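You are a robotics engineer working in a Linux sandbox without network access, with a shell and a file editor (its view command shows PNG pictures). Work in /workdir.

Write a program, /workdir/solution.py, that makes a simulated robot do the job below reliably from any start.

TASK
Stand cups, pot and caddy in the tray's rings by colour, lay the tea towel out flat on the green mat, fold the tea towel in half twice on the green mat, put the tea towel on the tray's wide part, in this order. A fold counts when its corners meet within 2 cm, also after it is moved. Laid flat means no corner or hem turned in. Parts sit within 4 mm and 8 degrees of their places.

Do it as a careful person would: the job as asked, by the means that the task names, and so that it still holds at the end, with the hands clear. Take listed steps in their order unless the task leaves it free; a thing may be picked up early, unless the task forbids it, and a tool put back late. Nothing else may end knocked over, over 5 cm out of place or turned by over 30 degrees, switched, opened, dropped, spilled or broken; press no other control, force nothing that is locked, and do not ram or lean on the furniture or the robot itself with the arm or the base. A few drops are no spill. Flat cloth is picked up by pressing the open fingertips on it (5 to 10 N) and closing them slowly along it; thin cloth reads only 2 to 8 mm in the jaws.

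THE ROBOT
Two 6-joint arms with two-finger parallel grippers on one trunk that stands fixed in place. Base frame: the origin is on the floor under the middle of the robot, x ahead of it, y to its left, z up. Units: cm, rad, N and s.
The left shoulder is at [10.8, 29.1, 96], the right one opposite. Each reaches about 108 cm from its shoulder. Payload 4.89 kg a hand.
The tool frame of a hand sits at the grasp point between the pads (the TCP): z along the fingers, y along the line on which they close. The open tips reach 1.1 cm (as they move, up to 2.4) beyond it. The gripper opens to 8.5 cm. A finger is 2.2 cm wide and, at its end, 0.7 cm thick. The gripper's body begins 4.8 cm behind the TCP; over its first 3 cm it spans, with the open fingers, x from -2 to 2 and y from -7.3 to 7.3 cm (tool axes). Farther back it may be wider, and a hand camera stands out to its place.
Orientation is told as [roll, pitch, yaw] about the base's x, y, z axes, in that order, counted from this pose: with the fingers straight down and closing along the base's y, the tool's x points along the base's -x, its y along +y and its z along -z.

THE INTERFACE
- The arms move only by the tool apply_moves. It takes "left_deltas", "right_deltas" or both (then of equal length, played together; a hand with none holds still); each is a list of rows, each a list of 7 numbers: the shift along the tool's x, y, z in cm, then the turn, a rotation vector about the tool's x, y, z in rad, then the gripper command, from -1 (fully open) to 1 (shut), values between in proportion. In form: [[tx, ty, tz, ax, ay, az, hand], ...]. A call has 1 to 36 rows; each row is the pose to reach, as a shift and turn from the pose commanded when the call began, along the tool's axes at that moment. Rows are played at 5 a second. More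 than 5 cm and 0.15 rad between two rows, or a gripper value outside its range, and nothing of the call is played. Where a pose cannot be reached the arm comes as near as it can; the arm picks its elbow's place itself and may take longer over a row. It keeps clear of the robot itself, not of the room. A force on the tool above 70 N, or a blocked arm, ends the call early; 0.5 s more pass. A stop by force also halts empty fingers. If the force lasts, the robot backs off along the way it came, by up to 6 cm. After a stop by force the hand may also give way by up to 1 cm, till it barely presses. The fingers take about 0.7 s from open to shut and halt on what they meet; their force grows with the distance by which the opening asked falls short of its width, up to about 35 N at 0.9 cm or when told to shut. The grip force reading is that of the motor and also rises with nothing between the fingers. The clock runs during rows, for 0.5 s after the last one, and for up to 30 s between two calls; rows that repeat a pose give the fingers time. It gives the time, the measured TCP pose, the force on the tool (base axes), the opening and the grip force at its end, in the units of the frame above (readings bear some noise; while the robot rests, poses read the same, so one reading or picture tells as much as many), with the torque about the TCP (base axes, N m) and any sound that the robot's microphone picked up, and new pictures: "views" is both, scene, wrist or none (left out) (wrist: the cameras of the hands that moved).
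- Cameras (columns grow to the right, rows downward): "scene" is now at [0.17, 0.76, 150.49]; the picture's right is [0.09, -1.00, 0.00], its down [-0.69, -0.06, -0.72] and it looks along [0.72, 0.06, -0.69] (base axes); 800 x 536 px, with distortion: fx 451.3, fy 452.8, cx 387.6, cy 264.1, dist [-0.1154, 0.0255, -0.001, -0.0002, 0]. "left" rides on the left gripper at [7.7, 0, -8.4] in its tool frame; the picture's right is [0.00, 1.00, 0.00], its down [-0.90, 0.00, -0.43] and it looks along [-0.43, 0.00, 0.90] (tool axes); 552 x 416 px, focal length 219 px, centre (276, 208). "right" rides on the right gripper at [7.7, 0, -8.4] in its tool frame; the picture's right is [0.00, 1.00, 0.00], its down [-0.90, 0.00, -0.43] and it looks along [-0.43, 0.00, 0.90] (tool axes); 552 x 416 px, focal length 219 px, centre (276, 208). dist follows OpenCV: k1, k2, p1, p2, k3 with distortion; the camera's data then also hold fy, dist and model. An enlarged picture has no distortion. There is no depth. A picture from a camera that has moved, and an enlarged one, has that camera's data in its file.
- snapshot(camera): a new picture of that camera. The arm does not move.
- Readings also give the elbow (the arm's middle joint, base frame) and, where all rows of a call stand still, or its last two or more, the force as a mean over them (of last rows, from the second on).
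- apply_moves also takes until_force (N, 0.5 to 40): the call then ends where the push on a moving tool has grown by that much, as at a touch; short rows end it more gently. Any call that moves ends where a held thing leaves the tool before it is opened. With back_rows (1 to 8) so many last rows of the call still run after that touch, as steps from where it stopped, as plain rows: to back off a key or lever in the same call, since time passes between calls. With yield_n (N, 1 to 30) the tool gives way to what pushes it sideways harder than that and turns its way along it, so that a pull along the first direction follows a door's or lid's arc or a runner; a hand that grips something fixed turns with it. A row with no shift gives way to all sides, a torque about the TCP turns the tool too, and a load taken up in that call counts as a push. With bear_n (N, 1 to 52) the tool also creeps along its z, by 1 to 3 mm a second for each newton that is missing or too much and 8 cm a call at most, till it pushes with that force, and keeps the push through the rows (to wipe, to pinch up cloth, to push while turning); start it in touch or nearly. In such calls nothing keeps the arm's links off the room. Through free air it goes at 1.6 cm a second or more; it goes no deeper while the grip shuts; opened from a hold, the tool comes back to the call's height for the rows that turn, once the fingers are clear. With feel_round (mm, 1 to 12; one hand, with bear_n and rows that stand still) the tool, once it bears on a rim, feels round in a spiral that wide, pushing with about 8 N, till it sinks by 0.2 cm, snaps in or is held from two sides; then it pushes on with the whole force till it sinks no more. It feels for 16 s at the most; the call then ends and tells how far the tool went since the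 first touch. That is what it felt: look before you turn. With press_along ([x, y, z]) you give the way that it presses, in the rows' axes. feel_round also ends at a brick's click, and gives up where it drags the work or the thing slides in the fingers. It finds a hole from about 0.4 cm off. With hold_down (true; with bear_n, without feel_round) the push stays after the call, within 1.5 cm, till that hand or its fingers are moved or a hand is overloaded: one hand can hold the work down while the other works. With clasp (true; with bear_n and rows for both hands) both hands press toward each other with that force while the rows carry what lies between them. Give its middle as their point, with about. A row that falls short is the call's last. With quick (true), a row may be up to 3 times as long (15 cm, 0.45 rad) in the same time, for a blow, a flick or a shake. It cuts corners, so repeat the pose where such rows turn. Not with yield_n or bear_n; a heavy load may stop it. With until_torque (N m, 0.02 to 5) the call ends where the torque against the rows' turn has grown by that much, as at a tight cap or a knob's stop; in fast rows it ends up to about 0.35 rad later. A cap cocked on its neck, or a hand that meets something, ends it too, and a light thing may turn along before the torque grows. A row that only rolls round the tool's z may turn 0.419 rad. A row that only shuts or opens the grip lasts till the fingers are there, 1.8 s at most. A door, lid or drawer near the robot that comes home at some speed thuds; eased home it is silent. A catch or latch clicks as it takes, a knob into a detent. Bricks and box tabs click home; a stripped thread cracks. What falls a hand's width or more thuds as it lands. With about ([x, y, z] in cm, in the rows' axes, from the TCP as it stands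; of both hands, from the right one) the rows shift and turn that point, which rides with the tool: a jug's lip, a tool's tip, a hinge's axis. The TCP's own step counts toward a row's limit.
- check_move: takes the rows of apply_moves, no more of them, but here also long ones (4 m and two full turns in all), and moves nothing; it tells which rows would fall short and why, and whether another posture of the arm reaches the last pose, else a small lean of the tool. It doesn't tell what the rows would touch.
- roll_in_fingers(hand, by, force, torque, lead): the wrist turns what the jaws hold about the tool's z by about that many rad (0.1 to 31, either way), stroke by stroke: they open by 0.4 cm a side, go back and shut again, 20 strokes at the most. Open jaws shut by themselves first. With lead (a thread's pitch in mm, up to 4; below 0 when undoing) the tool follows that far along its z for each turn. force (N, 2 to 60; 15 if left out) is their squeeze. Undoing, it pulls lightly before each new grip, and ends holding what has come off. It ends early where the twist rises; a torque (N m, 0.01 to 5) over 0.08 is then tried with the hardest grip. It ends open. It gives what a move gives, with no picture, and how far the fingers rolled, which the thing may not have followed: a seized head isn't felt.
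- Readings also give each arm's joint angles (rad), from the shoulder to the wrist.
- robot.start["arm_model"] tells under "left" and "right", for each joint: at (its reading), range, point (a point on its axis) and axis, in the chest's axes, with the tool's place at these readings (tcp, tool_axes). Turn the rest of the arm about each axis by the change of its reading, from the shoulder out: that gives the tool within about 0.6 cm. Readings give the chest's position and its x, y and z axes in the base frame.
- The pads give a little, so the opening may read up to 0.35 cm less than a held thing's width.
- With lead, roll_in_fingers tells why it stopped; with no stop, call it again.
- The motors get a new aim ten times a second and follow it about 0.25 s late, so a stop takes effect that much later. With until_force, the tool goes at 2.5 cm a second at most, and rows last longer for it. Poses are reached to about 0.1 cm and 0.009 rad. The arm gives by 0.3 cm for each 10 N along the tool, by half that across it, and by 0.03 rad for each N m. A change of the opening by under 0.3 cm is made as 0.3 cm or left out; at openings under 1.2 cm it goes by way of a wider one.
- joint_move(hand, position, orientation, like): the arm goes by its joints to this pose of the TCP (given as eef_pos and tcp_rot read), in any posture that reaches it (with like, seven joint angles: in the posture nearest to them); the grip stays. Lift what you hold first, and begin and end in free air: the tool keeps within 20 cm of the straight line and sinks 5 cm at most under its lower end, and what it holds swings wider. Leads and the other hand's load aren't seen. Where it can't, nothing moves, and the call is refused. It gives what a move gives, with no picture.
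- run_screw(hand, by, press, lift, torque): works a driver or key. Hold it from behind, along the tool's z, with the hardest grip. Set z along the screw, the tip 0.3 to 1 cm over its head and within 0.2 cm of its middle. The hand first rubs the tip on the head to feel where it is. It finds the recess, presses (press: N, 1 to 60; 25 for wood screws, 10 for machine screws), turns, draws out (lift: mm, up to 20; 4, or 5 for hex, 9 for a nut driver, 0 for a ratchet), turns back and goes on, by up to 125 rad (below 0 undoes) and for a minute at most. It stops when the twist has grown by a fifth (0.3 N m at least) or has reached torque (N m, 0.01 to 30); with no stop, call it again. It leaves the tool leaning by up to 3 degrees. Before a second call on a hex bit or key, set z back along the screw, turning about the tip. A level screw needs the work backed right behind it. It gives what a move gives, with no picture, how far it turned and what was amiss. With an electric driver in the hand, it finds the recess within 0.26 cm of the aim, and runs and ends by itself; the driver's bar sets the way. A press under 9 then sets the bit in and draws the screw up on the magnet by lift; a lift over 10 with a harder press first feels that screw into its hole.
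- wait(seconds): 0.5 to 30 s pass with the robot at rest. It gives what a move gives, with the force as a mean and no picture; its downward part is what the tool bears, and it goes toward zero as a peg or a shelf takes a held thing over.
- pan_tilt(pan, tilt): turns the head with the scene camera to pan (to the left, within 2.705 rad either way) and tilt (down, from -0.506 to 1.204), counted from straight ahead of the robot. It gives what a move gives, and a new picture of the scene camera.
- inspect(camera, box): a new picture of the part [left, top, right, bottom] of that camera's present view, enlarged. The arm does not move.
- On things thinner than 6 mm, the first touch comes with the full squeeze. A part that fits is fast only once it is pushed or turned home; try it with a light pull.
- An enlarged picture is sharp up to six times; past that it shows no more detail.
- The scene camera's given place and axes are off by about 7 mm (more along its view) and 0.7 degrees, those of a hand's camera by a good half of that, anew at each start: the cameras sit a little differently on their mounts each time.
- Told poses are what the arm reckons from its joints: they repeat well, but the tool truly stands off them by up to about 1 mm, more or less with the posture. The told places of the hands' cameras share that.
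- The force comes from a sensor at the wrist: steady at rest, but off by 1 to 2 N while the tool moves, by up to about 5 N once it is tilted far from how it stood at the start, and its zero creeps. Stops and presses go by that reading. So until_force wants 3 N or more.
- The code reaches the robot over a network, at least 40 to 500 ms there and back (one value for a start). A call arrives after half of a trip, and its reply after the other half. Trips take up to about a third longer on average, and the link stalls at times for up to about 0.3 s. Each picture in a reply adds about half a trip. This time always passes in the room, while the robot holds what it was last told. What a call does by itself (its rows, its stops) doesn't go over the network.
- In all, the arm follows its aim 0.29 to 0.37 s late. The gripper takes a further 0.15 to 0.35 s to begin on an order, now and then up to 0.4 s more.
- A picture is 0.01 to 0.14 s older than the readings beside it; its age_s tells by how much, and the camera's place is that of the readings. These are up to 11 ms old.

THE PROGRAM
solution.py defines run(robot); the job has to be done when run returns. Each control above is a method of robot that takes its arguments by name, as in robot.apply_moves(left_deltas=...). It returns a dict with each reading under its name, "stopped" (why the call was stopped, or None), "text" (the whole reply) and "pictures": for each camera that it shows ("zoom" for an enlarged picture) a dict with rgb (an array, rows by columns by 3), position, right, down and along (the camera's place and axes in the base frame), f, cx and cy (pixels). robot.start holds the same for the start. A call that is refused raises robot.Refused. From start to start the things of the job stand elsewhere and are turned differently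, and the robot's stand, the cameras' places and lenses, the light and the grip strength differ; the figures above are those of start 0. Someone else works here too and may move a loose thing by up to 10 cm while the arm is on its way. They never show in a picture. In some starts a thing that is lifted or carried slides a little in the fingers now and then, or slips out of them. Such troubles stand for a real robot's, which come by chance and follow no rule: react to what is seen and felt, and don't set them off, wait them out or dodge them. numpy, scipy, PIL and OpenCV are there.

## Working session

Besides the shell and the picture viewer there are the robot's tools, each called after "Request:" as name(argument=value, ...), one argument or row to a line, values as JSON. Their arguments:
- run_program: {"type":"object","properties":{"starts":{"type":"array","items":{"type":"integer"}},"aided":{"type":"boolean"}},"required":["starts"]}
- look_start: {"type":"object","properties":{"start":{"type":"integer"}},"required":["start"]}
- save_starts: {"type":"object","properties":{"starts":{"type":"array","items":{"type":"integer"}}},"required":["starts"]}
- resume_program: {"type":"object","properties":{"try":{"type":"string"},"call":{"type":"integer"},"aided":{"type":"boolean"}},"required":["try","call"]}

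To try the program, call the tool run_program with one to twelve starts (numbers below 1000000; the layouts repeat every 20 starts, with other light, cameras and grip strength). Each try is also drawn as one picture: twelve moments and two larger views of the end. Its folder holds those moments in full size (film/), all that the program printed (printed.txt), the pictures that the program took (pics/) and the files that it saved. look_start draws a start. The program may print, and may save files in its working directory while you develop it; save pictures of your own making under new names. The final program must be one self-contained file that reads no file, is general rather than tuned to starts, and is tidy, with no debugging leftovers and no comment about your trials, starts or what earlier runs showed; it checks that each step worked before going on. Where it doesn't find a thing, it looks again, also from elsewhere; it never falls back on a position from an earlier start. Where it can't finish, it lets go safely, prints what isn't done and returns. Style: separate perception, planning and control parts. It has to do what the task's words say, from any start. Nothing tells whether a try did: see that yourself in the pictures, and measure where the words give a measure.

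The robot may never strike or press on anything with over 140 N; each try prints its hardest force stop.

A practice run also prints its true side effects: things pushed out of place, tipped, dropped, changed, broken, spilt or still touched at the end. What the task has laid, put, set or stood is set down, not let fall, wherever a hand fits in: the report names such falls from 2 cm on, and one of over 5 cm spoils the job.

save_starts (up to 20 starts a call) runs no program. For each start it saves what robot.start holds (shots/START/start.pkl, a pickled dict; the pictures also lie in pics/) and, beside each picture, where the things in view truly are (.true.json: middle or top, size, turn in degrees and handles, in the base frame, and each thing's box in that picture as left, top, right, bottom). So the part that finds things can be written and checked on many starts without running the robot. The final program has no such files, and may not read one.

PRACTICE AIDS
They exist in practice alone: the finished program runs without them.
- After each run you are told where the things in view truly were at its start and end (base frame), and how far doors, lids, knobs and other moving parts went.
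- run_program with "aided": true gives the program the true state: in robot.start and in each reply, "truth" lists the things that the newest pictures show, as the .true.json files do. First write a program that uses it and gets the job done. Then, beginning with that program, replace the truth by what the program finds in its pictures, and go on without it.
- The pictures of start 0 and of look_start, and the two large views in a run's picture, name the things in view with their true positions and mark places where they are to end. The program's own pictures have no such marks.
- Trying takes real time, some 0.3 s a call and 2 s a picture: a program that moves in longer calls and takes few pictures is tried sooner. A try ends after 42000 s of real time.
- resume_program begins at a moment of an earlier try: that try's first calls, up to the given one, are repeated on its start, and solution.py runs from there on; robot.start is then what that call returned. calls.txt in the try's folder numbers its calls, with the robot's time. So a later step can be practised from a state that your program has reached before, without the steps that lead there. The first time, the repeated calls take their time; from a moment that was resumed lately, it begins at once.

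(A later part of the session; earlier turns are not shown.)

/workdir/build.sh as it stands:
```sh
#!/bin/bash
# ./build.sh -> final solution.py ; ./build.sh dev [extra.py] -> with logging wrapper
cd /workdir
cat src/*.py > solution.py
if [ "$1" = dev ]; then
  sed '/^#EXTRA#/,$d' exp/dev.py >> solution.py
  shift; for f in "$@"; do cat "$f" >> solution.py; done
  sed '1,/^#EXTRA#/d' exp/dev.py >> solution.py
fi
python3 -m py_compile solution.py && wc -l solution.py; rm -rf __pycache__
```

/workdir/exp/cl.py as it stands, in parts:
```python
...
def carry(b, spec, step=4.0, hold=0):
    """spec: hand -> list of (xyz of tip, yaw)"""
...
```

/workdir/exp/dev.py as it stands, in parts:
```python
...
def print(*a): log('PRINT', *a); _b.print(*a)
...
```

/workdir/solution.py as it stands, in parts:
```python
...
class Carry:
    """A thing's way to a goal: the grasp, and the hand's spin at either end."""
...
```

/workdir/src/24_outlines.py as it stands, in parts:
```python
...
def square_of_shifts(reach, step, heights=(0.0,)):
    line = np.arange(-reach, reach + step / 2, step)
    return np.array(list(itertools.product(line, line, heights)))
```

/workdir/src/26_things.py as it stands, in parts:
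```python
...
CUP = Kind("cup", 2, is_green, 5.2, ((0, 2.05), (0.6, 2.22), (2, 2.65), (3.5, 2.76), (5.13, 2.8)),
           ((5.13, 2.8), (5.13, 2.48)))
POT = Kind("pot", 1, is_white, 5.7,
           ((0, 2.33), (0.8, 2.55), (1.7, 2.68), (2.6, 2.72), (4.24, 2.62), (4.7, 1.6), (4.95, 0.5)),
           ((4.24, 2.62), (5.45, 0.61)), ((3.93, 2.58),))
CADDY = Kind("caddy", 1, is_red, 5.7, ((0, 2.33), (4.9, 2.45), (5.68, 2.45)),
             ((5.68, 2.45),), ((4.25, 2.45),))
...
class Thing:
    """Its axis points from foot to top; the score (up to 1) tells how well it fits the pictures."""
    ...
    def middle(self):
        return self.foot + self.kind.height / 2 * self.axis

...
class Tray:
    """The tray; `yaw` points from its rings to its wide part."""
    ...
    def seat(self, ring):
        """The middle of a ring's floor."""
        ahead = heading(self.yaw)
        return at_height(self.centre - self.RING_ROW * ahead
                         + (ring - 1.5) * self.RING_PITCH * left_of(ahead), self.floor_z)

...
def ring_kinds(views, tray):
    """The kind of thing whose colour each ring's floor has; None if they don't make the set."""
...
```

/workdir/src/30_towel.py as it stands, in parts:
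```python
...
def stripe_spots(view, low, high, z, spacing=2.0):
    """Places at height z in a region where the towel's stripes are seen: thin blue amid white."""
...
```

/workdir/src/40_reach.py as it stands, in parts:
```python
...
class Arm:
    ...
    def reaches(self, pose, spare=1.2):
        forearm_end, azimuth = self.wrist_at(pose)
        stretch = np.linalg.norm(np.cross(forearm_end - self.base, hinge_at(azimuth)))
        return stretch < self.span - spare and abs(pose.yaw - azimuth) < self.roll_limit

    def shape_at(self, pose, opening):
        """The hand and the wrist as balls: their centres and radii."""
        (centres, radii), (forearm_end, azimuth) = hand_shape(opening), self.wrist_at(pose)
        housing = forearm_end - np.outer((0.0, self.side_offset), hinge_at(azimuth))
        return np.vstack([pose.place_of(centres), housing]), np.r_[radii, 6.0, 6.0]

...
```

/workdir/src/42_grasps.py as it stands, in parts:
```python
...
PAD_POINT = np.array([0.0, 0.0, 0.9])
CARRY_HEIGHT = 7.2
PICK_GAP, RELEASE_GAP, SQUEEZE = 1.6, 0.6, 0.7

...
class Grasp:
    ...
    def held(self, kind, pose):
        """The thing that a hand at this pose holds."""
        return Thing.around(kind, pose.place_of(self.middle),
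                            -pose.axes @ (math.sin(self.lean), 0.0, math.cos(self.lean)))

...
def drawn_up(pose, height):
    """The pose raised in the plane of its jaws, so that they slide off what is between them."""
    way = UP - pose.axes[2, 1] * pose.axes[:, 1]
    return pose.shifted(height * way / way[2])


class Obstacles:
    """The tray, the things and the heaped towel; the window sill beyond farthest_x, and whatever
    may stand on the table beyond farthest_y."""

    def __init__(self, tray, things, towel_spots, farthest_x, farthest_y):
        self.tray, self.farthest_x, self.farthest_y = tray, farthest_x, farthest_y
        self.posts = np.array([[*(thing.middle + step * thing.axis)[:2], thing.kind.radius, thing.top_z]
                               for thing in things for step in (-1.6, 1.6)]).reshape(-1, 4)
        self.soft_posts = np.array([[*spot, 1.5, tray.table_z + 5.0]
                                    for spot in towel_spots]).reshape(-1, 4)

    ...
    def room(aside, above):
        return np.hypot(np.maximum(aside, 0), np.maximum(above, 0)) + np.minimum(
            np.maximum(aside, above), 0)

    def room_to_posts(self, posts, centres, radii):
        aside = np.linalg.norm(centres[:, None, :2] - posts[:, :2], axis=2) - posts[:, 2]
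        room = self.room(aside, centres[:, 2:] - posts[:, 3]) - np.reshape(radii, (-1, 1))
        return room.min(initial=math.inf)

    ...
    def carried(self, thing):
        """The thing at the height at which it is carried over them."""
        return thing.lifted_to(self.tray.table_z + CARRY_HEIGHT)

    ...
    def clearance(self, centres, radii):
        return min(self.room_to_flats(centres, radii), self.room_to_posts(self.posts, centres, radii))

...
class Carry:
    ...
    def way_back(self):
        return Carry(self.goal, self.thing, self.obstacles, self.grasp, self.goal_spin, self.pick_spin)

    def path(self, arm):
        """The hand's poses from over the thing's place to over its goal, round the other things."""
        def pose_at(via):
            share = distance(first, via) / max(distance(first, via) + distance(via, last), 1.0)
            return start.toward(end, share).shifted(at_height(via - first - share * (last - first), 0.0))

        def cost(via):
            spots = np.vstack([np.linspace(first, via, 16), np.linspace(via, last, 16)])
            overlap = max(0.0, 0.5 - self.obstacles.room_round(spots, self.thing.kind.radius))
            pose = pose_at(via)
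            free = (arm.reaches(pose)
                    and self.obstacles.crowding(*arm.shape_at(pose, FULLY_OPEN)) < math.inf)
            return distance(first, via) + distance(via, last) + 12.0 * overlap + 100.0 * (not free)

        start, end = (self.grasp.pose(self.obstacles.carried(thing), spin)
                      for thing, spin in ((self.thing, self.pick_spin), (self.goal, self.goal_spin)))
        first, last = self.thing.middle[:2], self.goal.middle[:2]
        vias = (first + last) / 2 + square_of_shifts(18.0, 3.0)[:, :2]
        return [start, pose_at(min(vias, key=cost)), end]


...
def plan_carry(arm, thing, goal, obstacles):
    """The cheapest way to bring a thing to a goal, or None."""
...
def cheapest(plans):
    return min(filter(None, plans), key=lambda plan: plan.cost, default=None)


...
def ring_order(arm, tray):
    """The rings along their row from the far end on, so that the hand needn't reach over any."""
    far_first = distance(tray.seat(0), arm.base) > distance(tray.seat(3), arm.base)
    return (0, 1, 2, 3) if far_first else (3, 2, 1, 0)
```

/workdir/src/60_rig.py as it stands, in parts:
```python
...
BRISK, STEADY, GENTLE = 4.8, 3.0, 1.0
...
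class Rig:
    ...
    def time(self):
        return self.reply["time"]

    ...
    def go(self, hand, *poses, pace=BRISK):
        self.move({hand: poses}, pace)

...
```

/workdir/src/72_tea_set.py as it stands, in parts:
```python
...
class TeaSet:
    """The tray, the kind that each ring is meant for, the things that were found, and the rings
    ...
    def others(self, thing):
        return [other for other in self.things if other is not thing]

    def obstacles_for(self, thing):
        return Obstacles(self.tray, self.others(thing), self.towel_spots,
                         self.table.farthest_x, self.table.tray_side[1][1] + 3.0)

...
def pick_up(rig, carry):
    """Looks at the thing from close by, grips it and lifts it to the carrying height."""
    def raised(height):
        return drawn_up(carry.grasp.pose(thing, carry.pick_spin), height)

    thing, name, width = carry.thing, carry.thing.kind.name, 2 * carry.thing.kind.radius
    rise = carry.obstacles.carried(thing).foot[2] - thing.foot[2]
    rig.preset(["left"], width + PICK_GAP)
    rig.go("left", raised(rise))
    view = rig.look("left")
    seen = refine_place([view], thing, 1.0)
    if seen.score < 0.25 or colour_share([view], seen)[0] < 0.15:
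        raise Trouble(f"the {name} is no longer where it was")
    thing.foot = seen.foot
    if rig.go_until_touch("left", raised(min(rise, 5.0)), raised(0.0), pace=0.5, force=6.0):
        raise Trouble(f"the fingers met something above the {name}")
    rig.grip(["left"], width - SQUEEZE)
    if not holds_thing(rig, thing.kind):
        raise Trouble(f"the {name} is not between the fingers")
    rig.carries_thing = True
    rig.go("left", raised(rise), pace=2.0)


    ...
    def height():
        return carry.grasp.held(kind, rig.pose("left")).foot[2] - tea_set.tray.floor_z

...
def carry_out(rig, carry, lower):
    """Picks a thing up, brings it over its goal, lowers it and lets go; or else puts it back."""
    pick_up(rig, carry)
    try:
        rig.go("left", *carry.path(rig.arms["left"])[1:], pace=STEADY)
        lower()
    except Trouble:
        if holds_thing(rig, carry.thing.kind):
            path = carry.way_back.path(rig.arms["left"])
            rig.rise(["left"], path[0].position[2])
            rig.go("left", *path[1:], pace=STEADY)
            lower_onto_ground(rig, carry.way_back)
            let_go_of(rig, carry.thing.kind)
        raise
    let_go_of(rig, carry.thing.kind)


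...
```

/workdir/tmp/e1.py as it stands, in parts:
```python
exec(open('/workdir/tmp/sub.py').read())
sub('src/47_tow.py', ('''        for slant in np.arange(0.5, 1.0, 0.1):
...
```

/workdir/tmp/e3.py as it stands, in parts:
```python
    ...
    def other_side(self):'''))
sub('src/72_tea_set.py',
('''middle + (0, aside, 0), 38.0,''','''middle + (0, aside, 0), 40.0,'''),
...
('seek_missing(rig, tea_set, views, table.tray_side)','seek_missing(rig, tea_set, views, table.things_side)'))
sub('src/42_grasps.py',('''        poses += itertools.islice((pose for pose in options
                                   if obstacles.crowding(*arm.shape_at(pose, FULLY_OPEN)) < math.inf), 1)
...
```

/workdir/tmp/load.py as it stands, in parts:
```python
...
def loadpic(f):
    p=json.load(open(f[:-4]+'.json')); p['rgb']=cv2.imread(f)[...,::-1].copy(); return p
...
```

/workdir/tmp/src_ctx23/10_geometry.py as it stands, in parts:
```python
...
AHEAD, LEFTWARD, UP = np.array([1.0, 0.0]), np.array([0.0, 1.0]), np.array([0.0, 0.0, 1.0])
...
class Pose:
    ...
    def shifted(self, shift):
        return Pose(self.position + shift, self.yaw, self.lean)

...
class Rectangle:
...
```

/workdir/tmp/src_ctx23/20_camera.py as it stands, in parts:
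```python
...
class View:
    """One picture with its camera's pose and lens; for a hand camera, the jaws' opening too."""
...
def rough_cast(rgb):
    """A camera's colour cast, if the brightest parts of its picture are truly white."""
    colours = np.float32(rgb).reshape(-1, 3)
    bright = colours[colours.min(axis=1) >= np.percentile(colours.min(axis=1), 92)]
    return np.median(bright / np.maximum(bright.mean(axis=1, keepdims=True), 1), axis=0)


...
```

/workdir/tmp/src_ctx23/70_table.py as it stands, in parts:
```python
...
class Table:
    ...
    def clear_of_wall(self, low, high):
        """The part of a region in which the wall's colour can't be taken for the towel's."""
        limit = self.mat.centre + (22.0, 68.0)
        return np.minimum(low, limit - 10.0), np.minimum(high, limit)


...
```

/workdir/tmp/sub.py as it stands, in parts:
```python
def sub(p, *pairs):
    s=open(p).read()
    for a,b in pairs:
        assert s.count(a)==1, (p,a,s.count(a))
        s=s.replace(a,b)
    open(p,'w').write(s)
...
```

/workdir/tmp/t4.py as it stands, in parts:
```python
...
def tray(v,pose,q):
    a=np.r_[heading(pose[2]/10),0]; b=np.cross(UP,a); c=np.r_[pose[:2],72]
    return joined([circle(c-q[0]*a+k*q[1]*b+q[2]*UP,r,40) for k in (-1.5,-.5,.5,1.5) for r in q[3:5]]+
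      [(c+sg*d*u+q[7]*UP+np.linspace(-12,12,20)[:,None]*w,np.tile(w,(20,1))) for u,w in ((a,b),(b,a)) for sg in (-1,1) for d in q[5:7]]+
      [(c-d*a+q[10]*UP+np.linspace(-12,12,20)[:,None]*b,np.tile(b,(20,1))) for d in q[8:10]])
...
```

View /workdir/tmp/m.png

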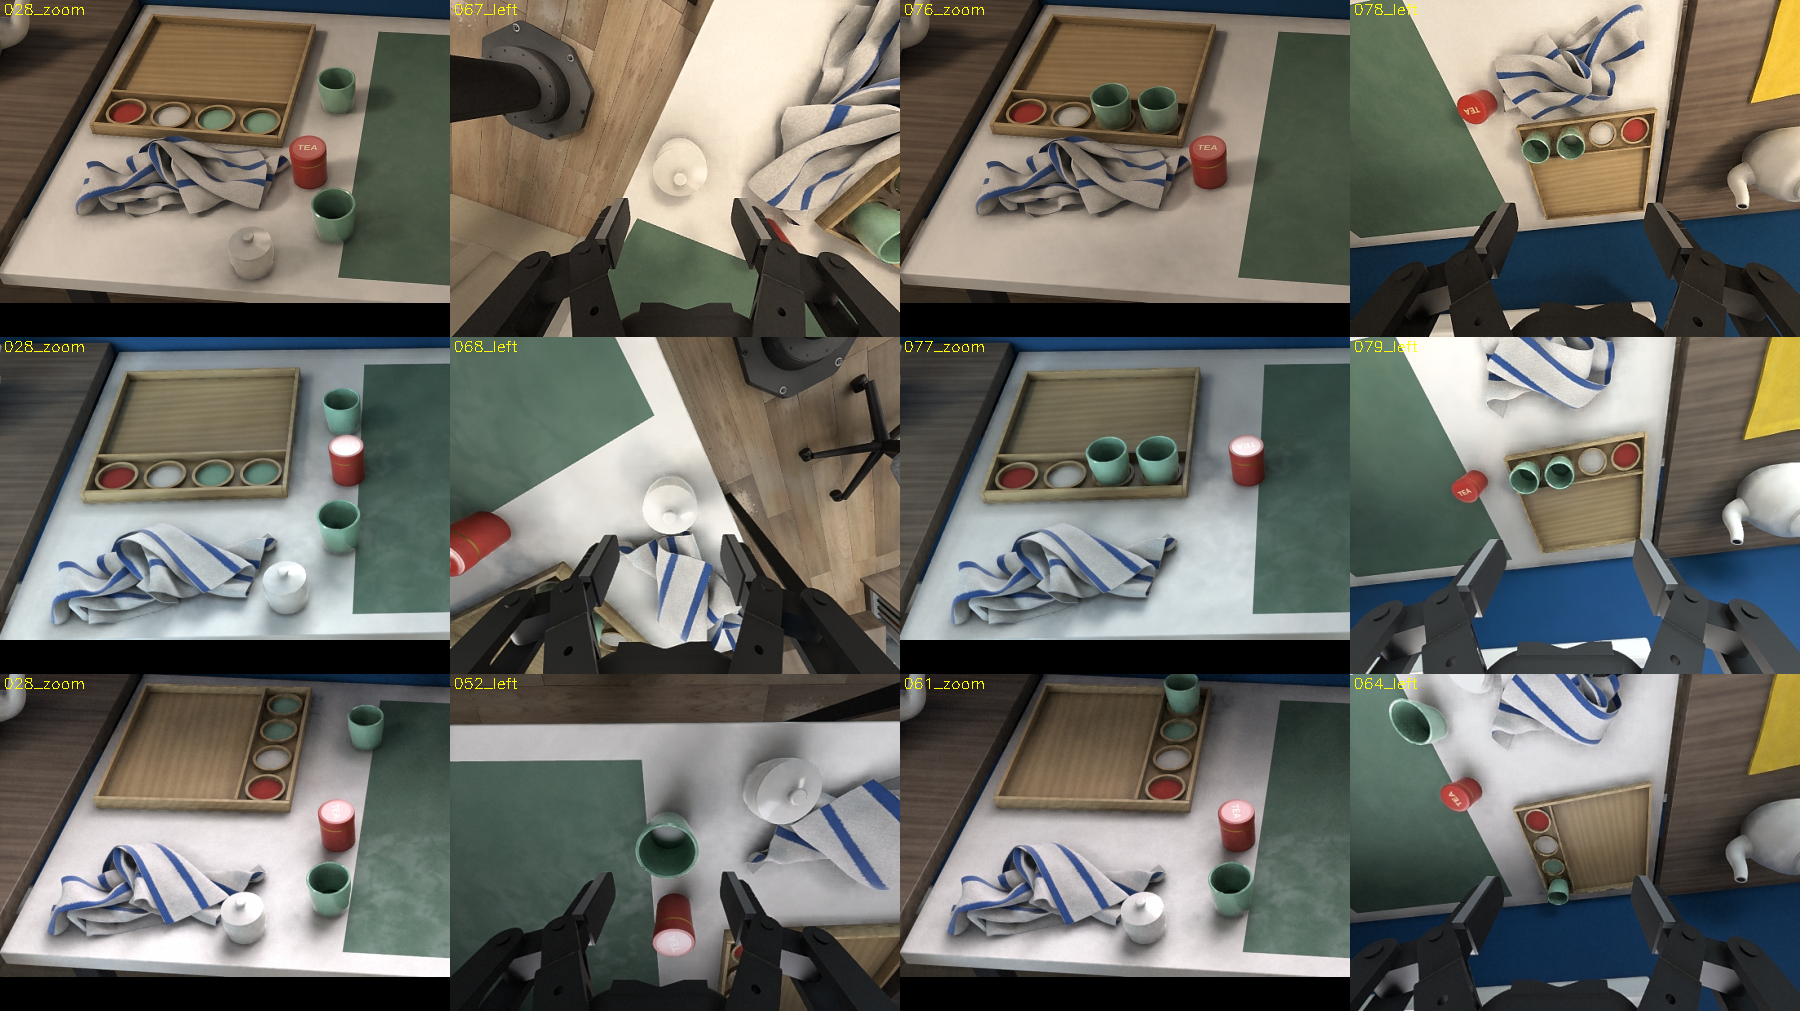

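```bash
cd /workdir; python3 - <<'E'
exec(open('/workdir/tmp/sub.py').read())
sub('src/42_grasps.py',
("CARRY_HEIGHT = 7.2\n","CARRY_HEIGHT, EDGE_BERTH = 7.2, 20.0\n"),
('''    def __init__(self, tray, things, towel_spots, farthest_x, farthest_y):
        self.tray, self.farthest_x, self.farthest_y = tray, farthest_x, farthest_y
''','''    def __init__(self, tray, things, towel_spots, edge_x, farthest_x, farthest_y):
        self.tray, self.edge_x, self.farthest_x, self.farthest_y = tray, edge_x, farthest_x, farthest_y
'''),
('''    """The tray, the things and the heaped towel; the window sill beyond farthest_x, and whatever
    may stand on the table beyond farthest_y."""''','''    """The tray, the things and the heaped towel; the table's near edge, the window sill beyond
    farthest_x, and whatever may stand on the table beyond farthest_y."""'''),
('''    def path(self, arm):
        """The hand's poses from over the thing's place to over its goal, round the other things."""
''','''    def lift(self, arm):
        """The hand's poses that lift the thing to the carrying height. Near the table's edge, they
        slant away from it as far as there is room."""
        def poses(shift, shares):
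            return [drawn_up(pose, 1.2 + share * (rise - 1.2)).shifted(share * shift) for share in shares]

        def room_to_towel(thing):
            return obstacles.room_to_posts(obstacles.soft_posts, thing.body, 0.0)

        def is_free(pose):
            thing = self.grasp.held(self.thing.kind, pose)
            return (arm.reaches(pose, 1.5) and room_to_towel(thing) > least_room
                    and obstacles.clearance(thing.body, 0.0) > 0.8
                    and obstacles.clearance(*arm.shape_at(pose, 2 * thing.kind.radius)) > 0.8)

        obstacles, pose = self.obstacles, self.grasp.pose(self.thing, self.pick_spin)
        rise = obstacles.carried(self.thing).foot[2] - self.thing.foot[2]
        least_room = min(room_to_towel(self.thing), 0.0) - 0.5
        lack = obstacles.edge_x + EDGE_BERTH - self.thing.middle[0]
        shifts = sorted(square_of_shifts(14.0, 2.0),
                        key=lambda shift: 0.3 * np.linalg.norm(shift) - min(shift[0], lack))
        return poses(next(shift for shift in shifts if not shift.any()
                          or all(map(is_free, poses(shift, np.linspace(0.1, 1.0, 10))))), (0.0, 1.0))

    def path(self, arm, start):
        """The hand's poses from one at the carrying height to over the goal, round the other things."""
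'''),
('''        start, end = (self.grasp.pose(self.obstacles.carried(thing), spin)
                      for thing, spin in ((self.thing, self.pick_spin), (self.goal, self.goal_spin)))
        first, last = self.thing.middle[:2], self.goal.middle[:2]
''','''        end = self.grasp.pose(self.obstacles.carried(self.goal), self.goal_spin)
        first, last = self.grasp.held(self.thing.kind, start).middle[:2], self.goal.middle[:2]
'''),
("        return [start, pose_at(min(vias, key=cost)), end]","        return [pose_at(min(vias, key=cost)), end]"))
sub('src/72_tea_set.py',
('''        return Obstacles(self.tray, self.others(thing), self.towel_spots,
''','''        return Obstacles(self.tray, self.others(thing), self.towel_spots, self.table.edge_x,
'''),
('''    rig.go("left", raised(rise), pace=2.0)
''','''    rig.go("left", *carry.lift(rig.arms["left"]), pace=2.0)
'''),
('''        rig.go("left", *carry.path(rig.arms["left"])[1:], pace=STEADY)
''','''        rig.go("left", *carry.path(rig.arms["left"], rig.pose("left")), pace=STEADY)
'''),
('''            path = carry.way_back.path(rig.arms["left"])
            rig.rise(["left"], path[0].position[2])
            rig.go("left", *path[1:], pace=STEADY)
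''','''            rig.rise(["left"], carry.grasp.pose(carry.obstacles.carried(carry.goal),
                                                carry.goal_spin).position[2])
            rig.go("left", *carry.way_back.path(rig.arms["left"], rig.pose("left")), pace=STEADY)
'''))
E
grep -n "Obstacles(" src/*.py exp/*.py; sed -n 1,50p src/70_table.py; grep -n "def toward" -B2 -A10 src/10_geometry.py; grep -n "def from_axes" -A12 src/10_geometry.py
cat > tmp/t152.py <<'E'
exec(open('/workdir/tmp/t121.py').read().split('for dx')[0])
def layout(L):
    T={}
    for f in glob.glob(f'/workdir/shots/{L}/pics/*scene*.true.json'):
        for t in json.load(open(f))['things']: T.setdefault(t['name'],[]).append(t)
    mat=[t for n,t in T.items() if 'mat' in n][0][0]; tr=T['tea tray'][0]
    table=Table(72.03,Rectangle(np.array(mat['top'][:2]),LEFTWARD,54,52),mat['top'][0]-29); tray=Tray(np.array(tr['centre'][:2]),math.radians(tr['yaw']),72.03)
    things=[Thing(k,np.array([*t['centre'][:2],72.03]),UP) for k,n in ((CUP,'small tea cup'),(POT,'sugar pot'),(CADDY,'tea caddy')) for t in T.get(n,[])]
    return table,tray,things
import re
def from_run(R):
    s=int(R.split('start')[1]); table,tray,things=layout(s%20)
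    f=glob.glob(R+'/pics/028_zoom.png')[0]; p=loadpic(f); v=View(p,white=rough_cast(p['rgb']))
    return s,table,tray,things,v
for R in sorted(glob.glob('runs/05[67]_start*'))[4:][int(sys.argv[1])::2]:
    try: s,table,tray,things,v=from_run(R)
    except Exception as e: print(R,'skip',e); continue
    spots=stripe_spots(v,*table.clear_of_wall(*table.tray_side),table.z+2.0)
    kinds=ring_kinds([v],tray)
    if not kinds or len(things)<4: print(s,'incomplete',len(things)); continue
    ts=TeaSet(table,tray,kinds,things,spots,frozenset()); out=[]
    for ring in ring_order(arm,tray):
        goal=Thing(kinds[ring],tray.seat(ring),UP)
        c=cheapest(plan_carry(arm,t,goal,ts.obstacles_for(t)) for t in ts.loose if t.kind is goal.kind)
        if not c: out.append('none'); continue
        t0=time.time(); up=c.lift(arm); e=c.grasp.held(goal.kind,up[-1]); path=c.path(arm,up[-1])
        out.append(f'{goal.kind.name} {c.thing.middle[0]-table.edge_x:.0f}->{e.middle[0]-table.edge_x:.0f} dy {e.middle[1]-c.thing.middle[1]:.0f} ({time.time()-t0:.1f}s)')
        c.thing.foot=tray.seat(ring); ts.filled|={ring}
    print(s%20,len(spots),' | '.join(out),flush=True)
E
(python3 tmp/t152.py 0 > tmp/o0.txt 2>&1 &  python3 tmp/t152.py 1 > tmp/o1.txt 2>&1; wait); cat tmp/o0.txt tmp/o1.txt | sort -n
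```

```text
src/72_tea_set.py:30:        return Obstacles(self.tray, self.others(thing), self.towel_spots, self.table.edge_x,


# ======================================================================================
# The job: getting to know the table
# ======================================================================================

@dataclass
class Table:
    z: float
    mat: Rectangle
    edge_x: float = None

    @property
    def clear_z(self):
        """The height at which a hand passes over everything on the table."""
        return self.z + 13.0

    @property
    def near_x(self):
        return self.mat.centre[0] - self.mat.width / 2

    @property
    def farthest_x(self):
        """How far ahead a raised hand may go: the window sill juts out over the table's back."""
        return self.mat.centre[0] + self.mat.width / 2 - 3.0

    @property
    def left_y(self):
        return self.mat.centre[1] + self.mat.length / 2

    @property
    def tray_side(self):
        """The corners of the region that holds the tray, the things and the heaped towel."""
        return self.mat.centre + (-32.0, 0.0), self.mat.centre + (32.0, 75.0)

    @property
    def things_side(self):
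        """The part of that region which is the table's own top."""
        return self.mat.centre + (-31.0, 0.0), self.mat.centre + (31.0, 68.0)

    @property
    def other_side(self):
        return self.mat.centre + (-34.0, -50.0), self.mat.centre + (34.0, 0.0)

    def clear_of_wall(self, low, high):
        """The part of a region in which the wall's colour can't be taken for the towel's."""
        limit = self.mat.centre + (22.0, 68.0)
        return np.minimum(low, limit - 10.0), np.minimum(high, limit)


89-        return Pose(position, self.yaw + frame[2], rotated(self.lean, frame[2]))
90-
91:    def toward(self, other, share):
92-        return Pose(self.position + share * (other.position - self.position),
93-                    self.yaw + share * (other.yaw - self.yaw),
94-                    self.lean + share * (other.lean - self.lean))
95-
96-    def turn_to(self, other):
97-        """An upper bound on the angle turned on the way to another pose."""
98-        return abs(other.yaw - self.yaw) + distance(other.lean, self.lean)
99-
100-    def gap_to(self, other):
101-        return distance(self.position, other.position) + 5.0 * self.turn_to(other)
72:    def from_axes(cls, position, axes, yaw_near):
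73-        lean = unit(axes[:2, 2]) * math.acos(min(1.0, -axes[2, 2]))
74-        upright = turn(at_height(left_of(lean), 0.0)) @ axes
75-        return cls(position, yaw_near + wrap(angle_of(-upright[:, 0]) - yaw_near), lean)
76-
77-    def place_of(self, tool_points):
78-        return self.position + np.asarray(tool_points, float) @ self.axes.T
79-
80-    def shifted(self, shift):
81-        return Pose(self.position + shift, self.yaw, self.lean)
82-
83-    def raised_to(self, z):
84-        return Pose(at_height(self.position, z), self.yaw, self.lean)
0 69 caddy 25->25 dy 0 (0.1s) | pot 6->14 dy 2 (0.3s) | cup 16->20 dy -0 (0.1s) | cup 34->34 dy 0 (0.1s)
runs/056_start249 skip list index out of range
runs/056_start250 skip list index out of range
1 72 cup 14->20 dy 0 (0.1s) | cup 43->43 dy -0 (0.1s) | pot 3->17 dy -6 (0.1s) | caddy 30->30 dy -0 (0.1s)
2 50 cup 10->20 dy -2 (0.1s) | cup 35->35 dy -0 (0.1s) | pot 4->18 dy 0 (0.1s) | caddy 20->20 dy -0 (0.1s)
3 54 cup 10->20 dy -6 (0.1s) | cup 44->44 dy 0 (0.1s) | pot 6->20 dy -6 (0.1s) | caddy 22->22 dy 0 (0.1s)
4 55 cup 34->34 dy 0 (0.1s) | cup 12->20 dy 4 (0.1s) | pot 4->18 dy 0 (0.1s) | caddy 22->22 dy 0 (0.1s)
5 58 cup 14->20 dy 0 (0.1s) | cup 38->38 dy 0 (0.1s) | pot 6->20 dy 0 (0.1s) | caddy 26->26 dy 0 (0.1s)
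6 59 cup 15->21 dy 0 (0.1s) | cup 39->39 dy 0 (0.1s) | pot 6->20 dy -2 (0.1s) | caddy 28->28 dy -0 (0.1s)
7 49 cup 16->20 dy 0 (0.1s) | cup 33->33 dy 0 (0.1s) | pot 7->21 dy 0 (0.1s) | caddy 25->25 dy -0 (0.1s)
8 57 cup 15->19 dy 0 (0.1s) | cup 37->37 dy -0 (0.1s) | pot 7->21 dy -2 (0.1s) | caddy 24->24 dy -0 (0.1s)
11 70 cup 17->21 dy 4 (0.1s) | cup 34->34 dy 0 (0.1s) | pot 5->19 dy -4 (0.1s) | caddy 24->24 dy 0 (0.1s)
12 46 caddy 25->25 dy 0 (0.1s) | pot 7->21 dy -10 (0.1s) | cup 17->21 dy 0 (0.1s) | cup 38->38 dy 0 (0.1s)
13 70 cup 33->33 dy 0 (0.1s) | cup 13->19 dy 2 (0.1s) | pot 3->17 dy -6 (0.1s) | caddy 22->22 dy -0 (0.1s)
14 46 caddy 28->28 dy 0 (0.1s) | pot 6->20 dy 14 (0.1s) | cup 15->21 dy 0 (0.1s) | cup 46->46 dy 0 (0.1s)
15 66 cup 16->20 dy 0 (0.1s) | cup 34->34 dy -0 (0.1s) | pot 5->19 dy 0 (0.1s) | caddy 26->26 dy -0 (0.1s)
16 85 cup 16->20 dy 4 (0.1s) | cup 35->35 dy 0 (0.1s) | pot 6->20 dy -2 (0.1s) | caddy 23->23 dy 0 (0.1s)
17 73 caddy 26->26 dy 0 (0.1s) | pot 8->16 dy -12 (0.3s) | cup 16->20 dy 0 (0.1s) | cup 36->36 dy 0 (0.1s)
18 65 cup 32->32 dy 0 (0.1s) | cup 17->19 dy 0 (0.1s) | pot 6->20 dy -0 (0.1s) | caddy 24->24 dy -0 (0.1s)
19 73 cup 15->21 dy 0 (0.1s) | cup 36->36 dy 0 (0.1s) | pot 8->20 dy 0 (0.1s) | caddy 28->28 dy 0 (0.1s)
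```

```bash
cd /workdir; cat exp/v1.py
./build.sh; awk 'length>105' solution.py; cp solution.py tmp/solution_v4.py; python3 tmp/t151.py | tail -1; ./build.sh dev exp/v1.py
```

```text
# tea set only, with the parts of the check at the ring
def _parts(ob, centres, radii):
    heights = centres[:, 2] - ob.tray.table_z
    a = ob.room(ob.tray.room_to_walls(centres), heights - Tray.HEIGHT)
    b = heights - Tray.FLOOR * (ob.tray.footprint.margin(centres) > 0)
    c = ob.room(ob.farthest_x - centres[:, 0], 15.0 - heights)
    d = ob.room(ob.farthest_y - centres[:, 1], heights - 13.0)
    return np.round([(x - radii).min() for x in (a, b, c, d)] + [ob.room_to_posts(ob.posts, centres, radii)], 2)
_sr = sight_ring
_CNT = [0]
def sight_ring(rig, tea_set, carry):
    before = carry.grasp; _sr(rig, tea_set, carry); arm = rig.arms['left']; k = carry.thing.kind
    ring = int(np.argmin([distance(tea_set.tray.seat(i), carry.goal.foot) for i in range(4)]))
    for tag, g in (('plan', before), ('seen', carry.grasp)):
        p = g.pose(Thing(k, tea_set.tray.seat(ring) + 0.4 * UP, UP), carry.goal_spin); f, az = arm.wrist_at(p)
        log('   > RING', tag, g.middle, round(g.lean, 2), _parts(carry.obstacles, *arm.shape_at(p, 2 * k.radius - 0.2)), 'spare', round(arm.span - np.linalg.norm(np.cross(f - arm.base, hinge_at(az))), 2), carry.obstacles.farthest_x, carry.obstacles.farthest_y)
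    _CNT[0] += 1
def run(robot):
    rig = Rig(robot); CAP[0] = 900
    table = measure_table(rig); seat_tea_set(rig, table); print('Done.'); withdraw(rig)
3189 solution.py
            return [drawn_up(pose, 1.2 + share * (rise - 1.2)).shifted(share * shift) for share in shares]
names ok
3336 solution.py
```

```bash
cd /workdir; python3 - <<'E'
exec(open('/workdir/tmp/sub.py').read())
sub('src/42_grasps.py',
('''        def poses(shift, shares):
            return [drawn_up(pose, 1.2 + share * (rise - 1.2)).shifted(share * shift) for share in shares]
''','''        def poses(shift, shares):
            return [drawn_up(pose, 1.2 + gone * (rise - 1.2)).shifted(gone * shift) for gone in shares]
'''))
E
./build.sh; awk 'length>105' solution.py; cp solution.py tmp/solution_v4.py; ./build.sh dev exp/v1.py
```

```text
3189 solution.py
3336 solution.py
```

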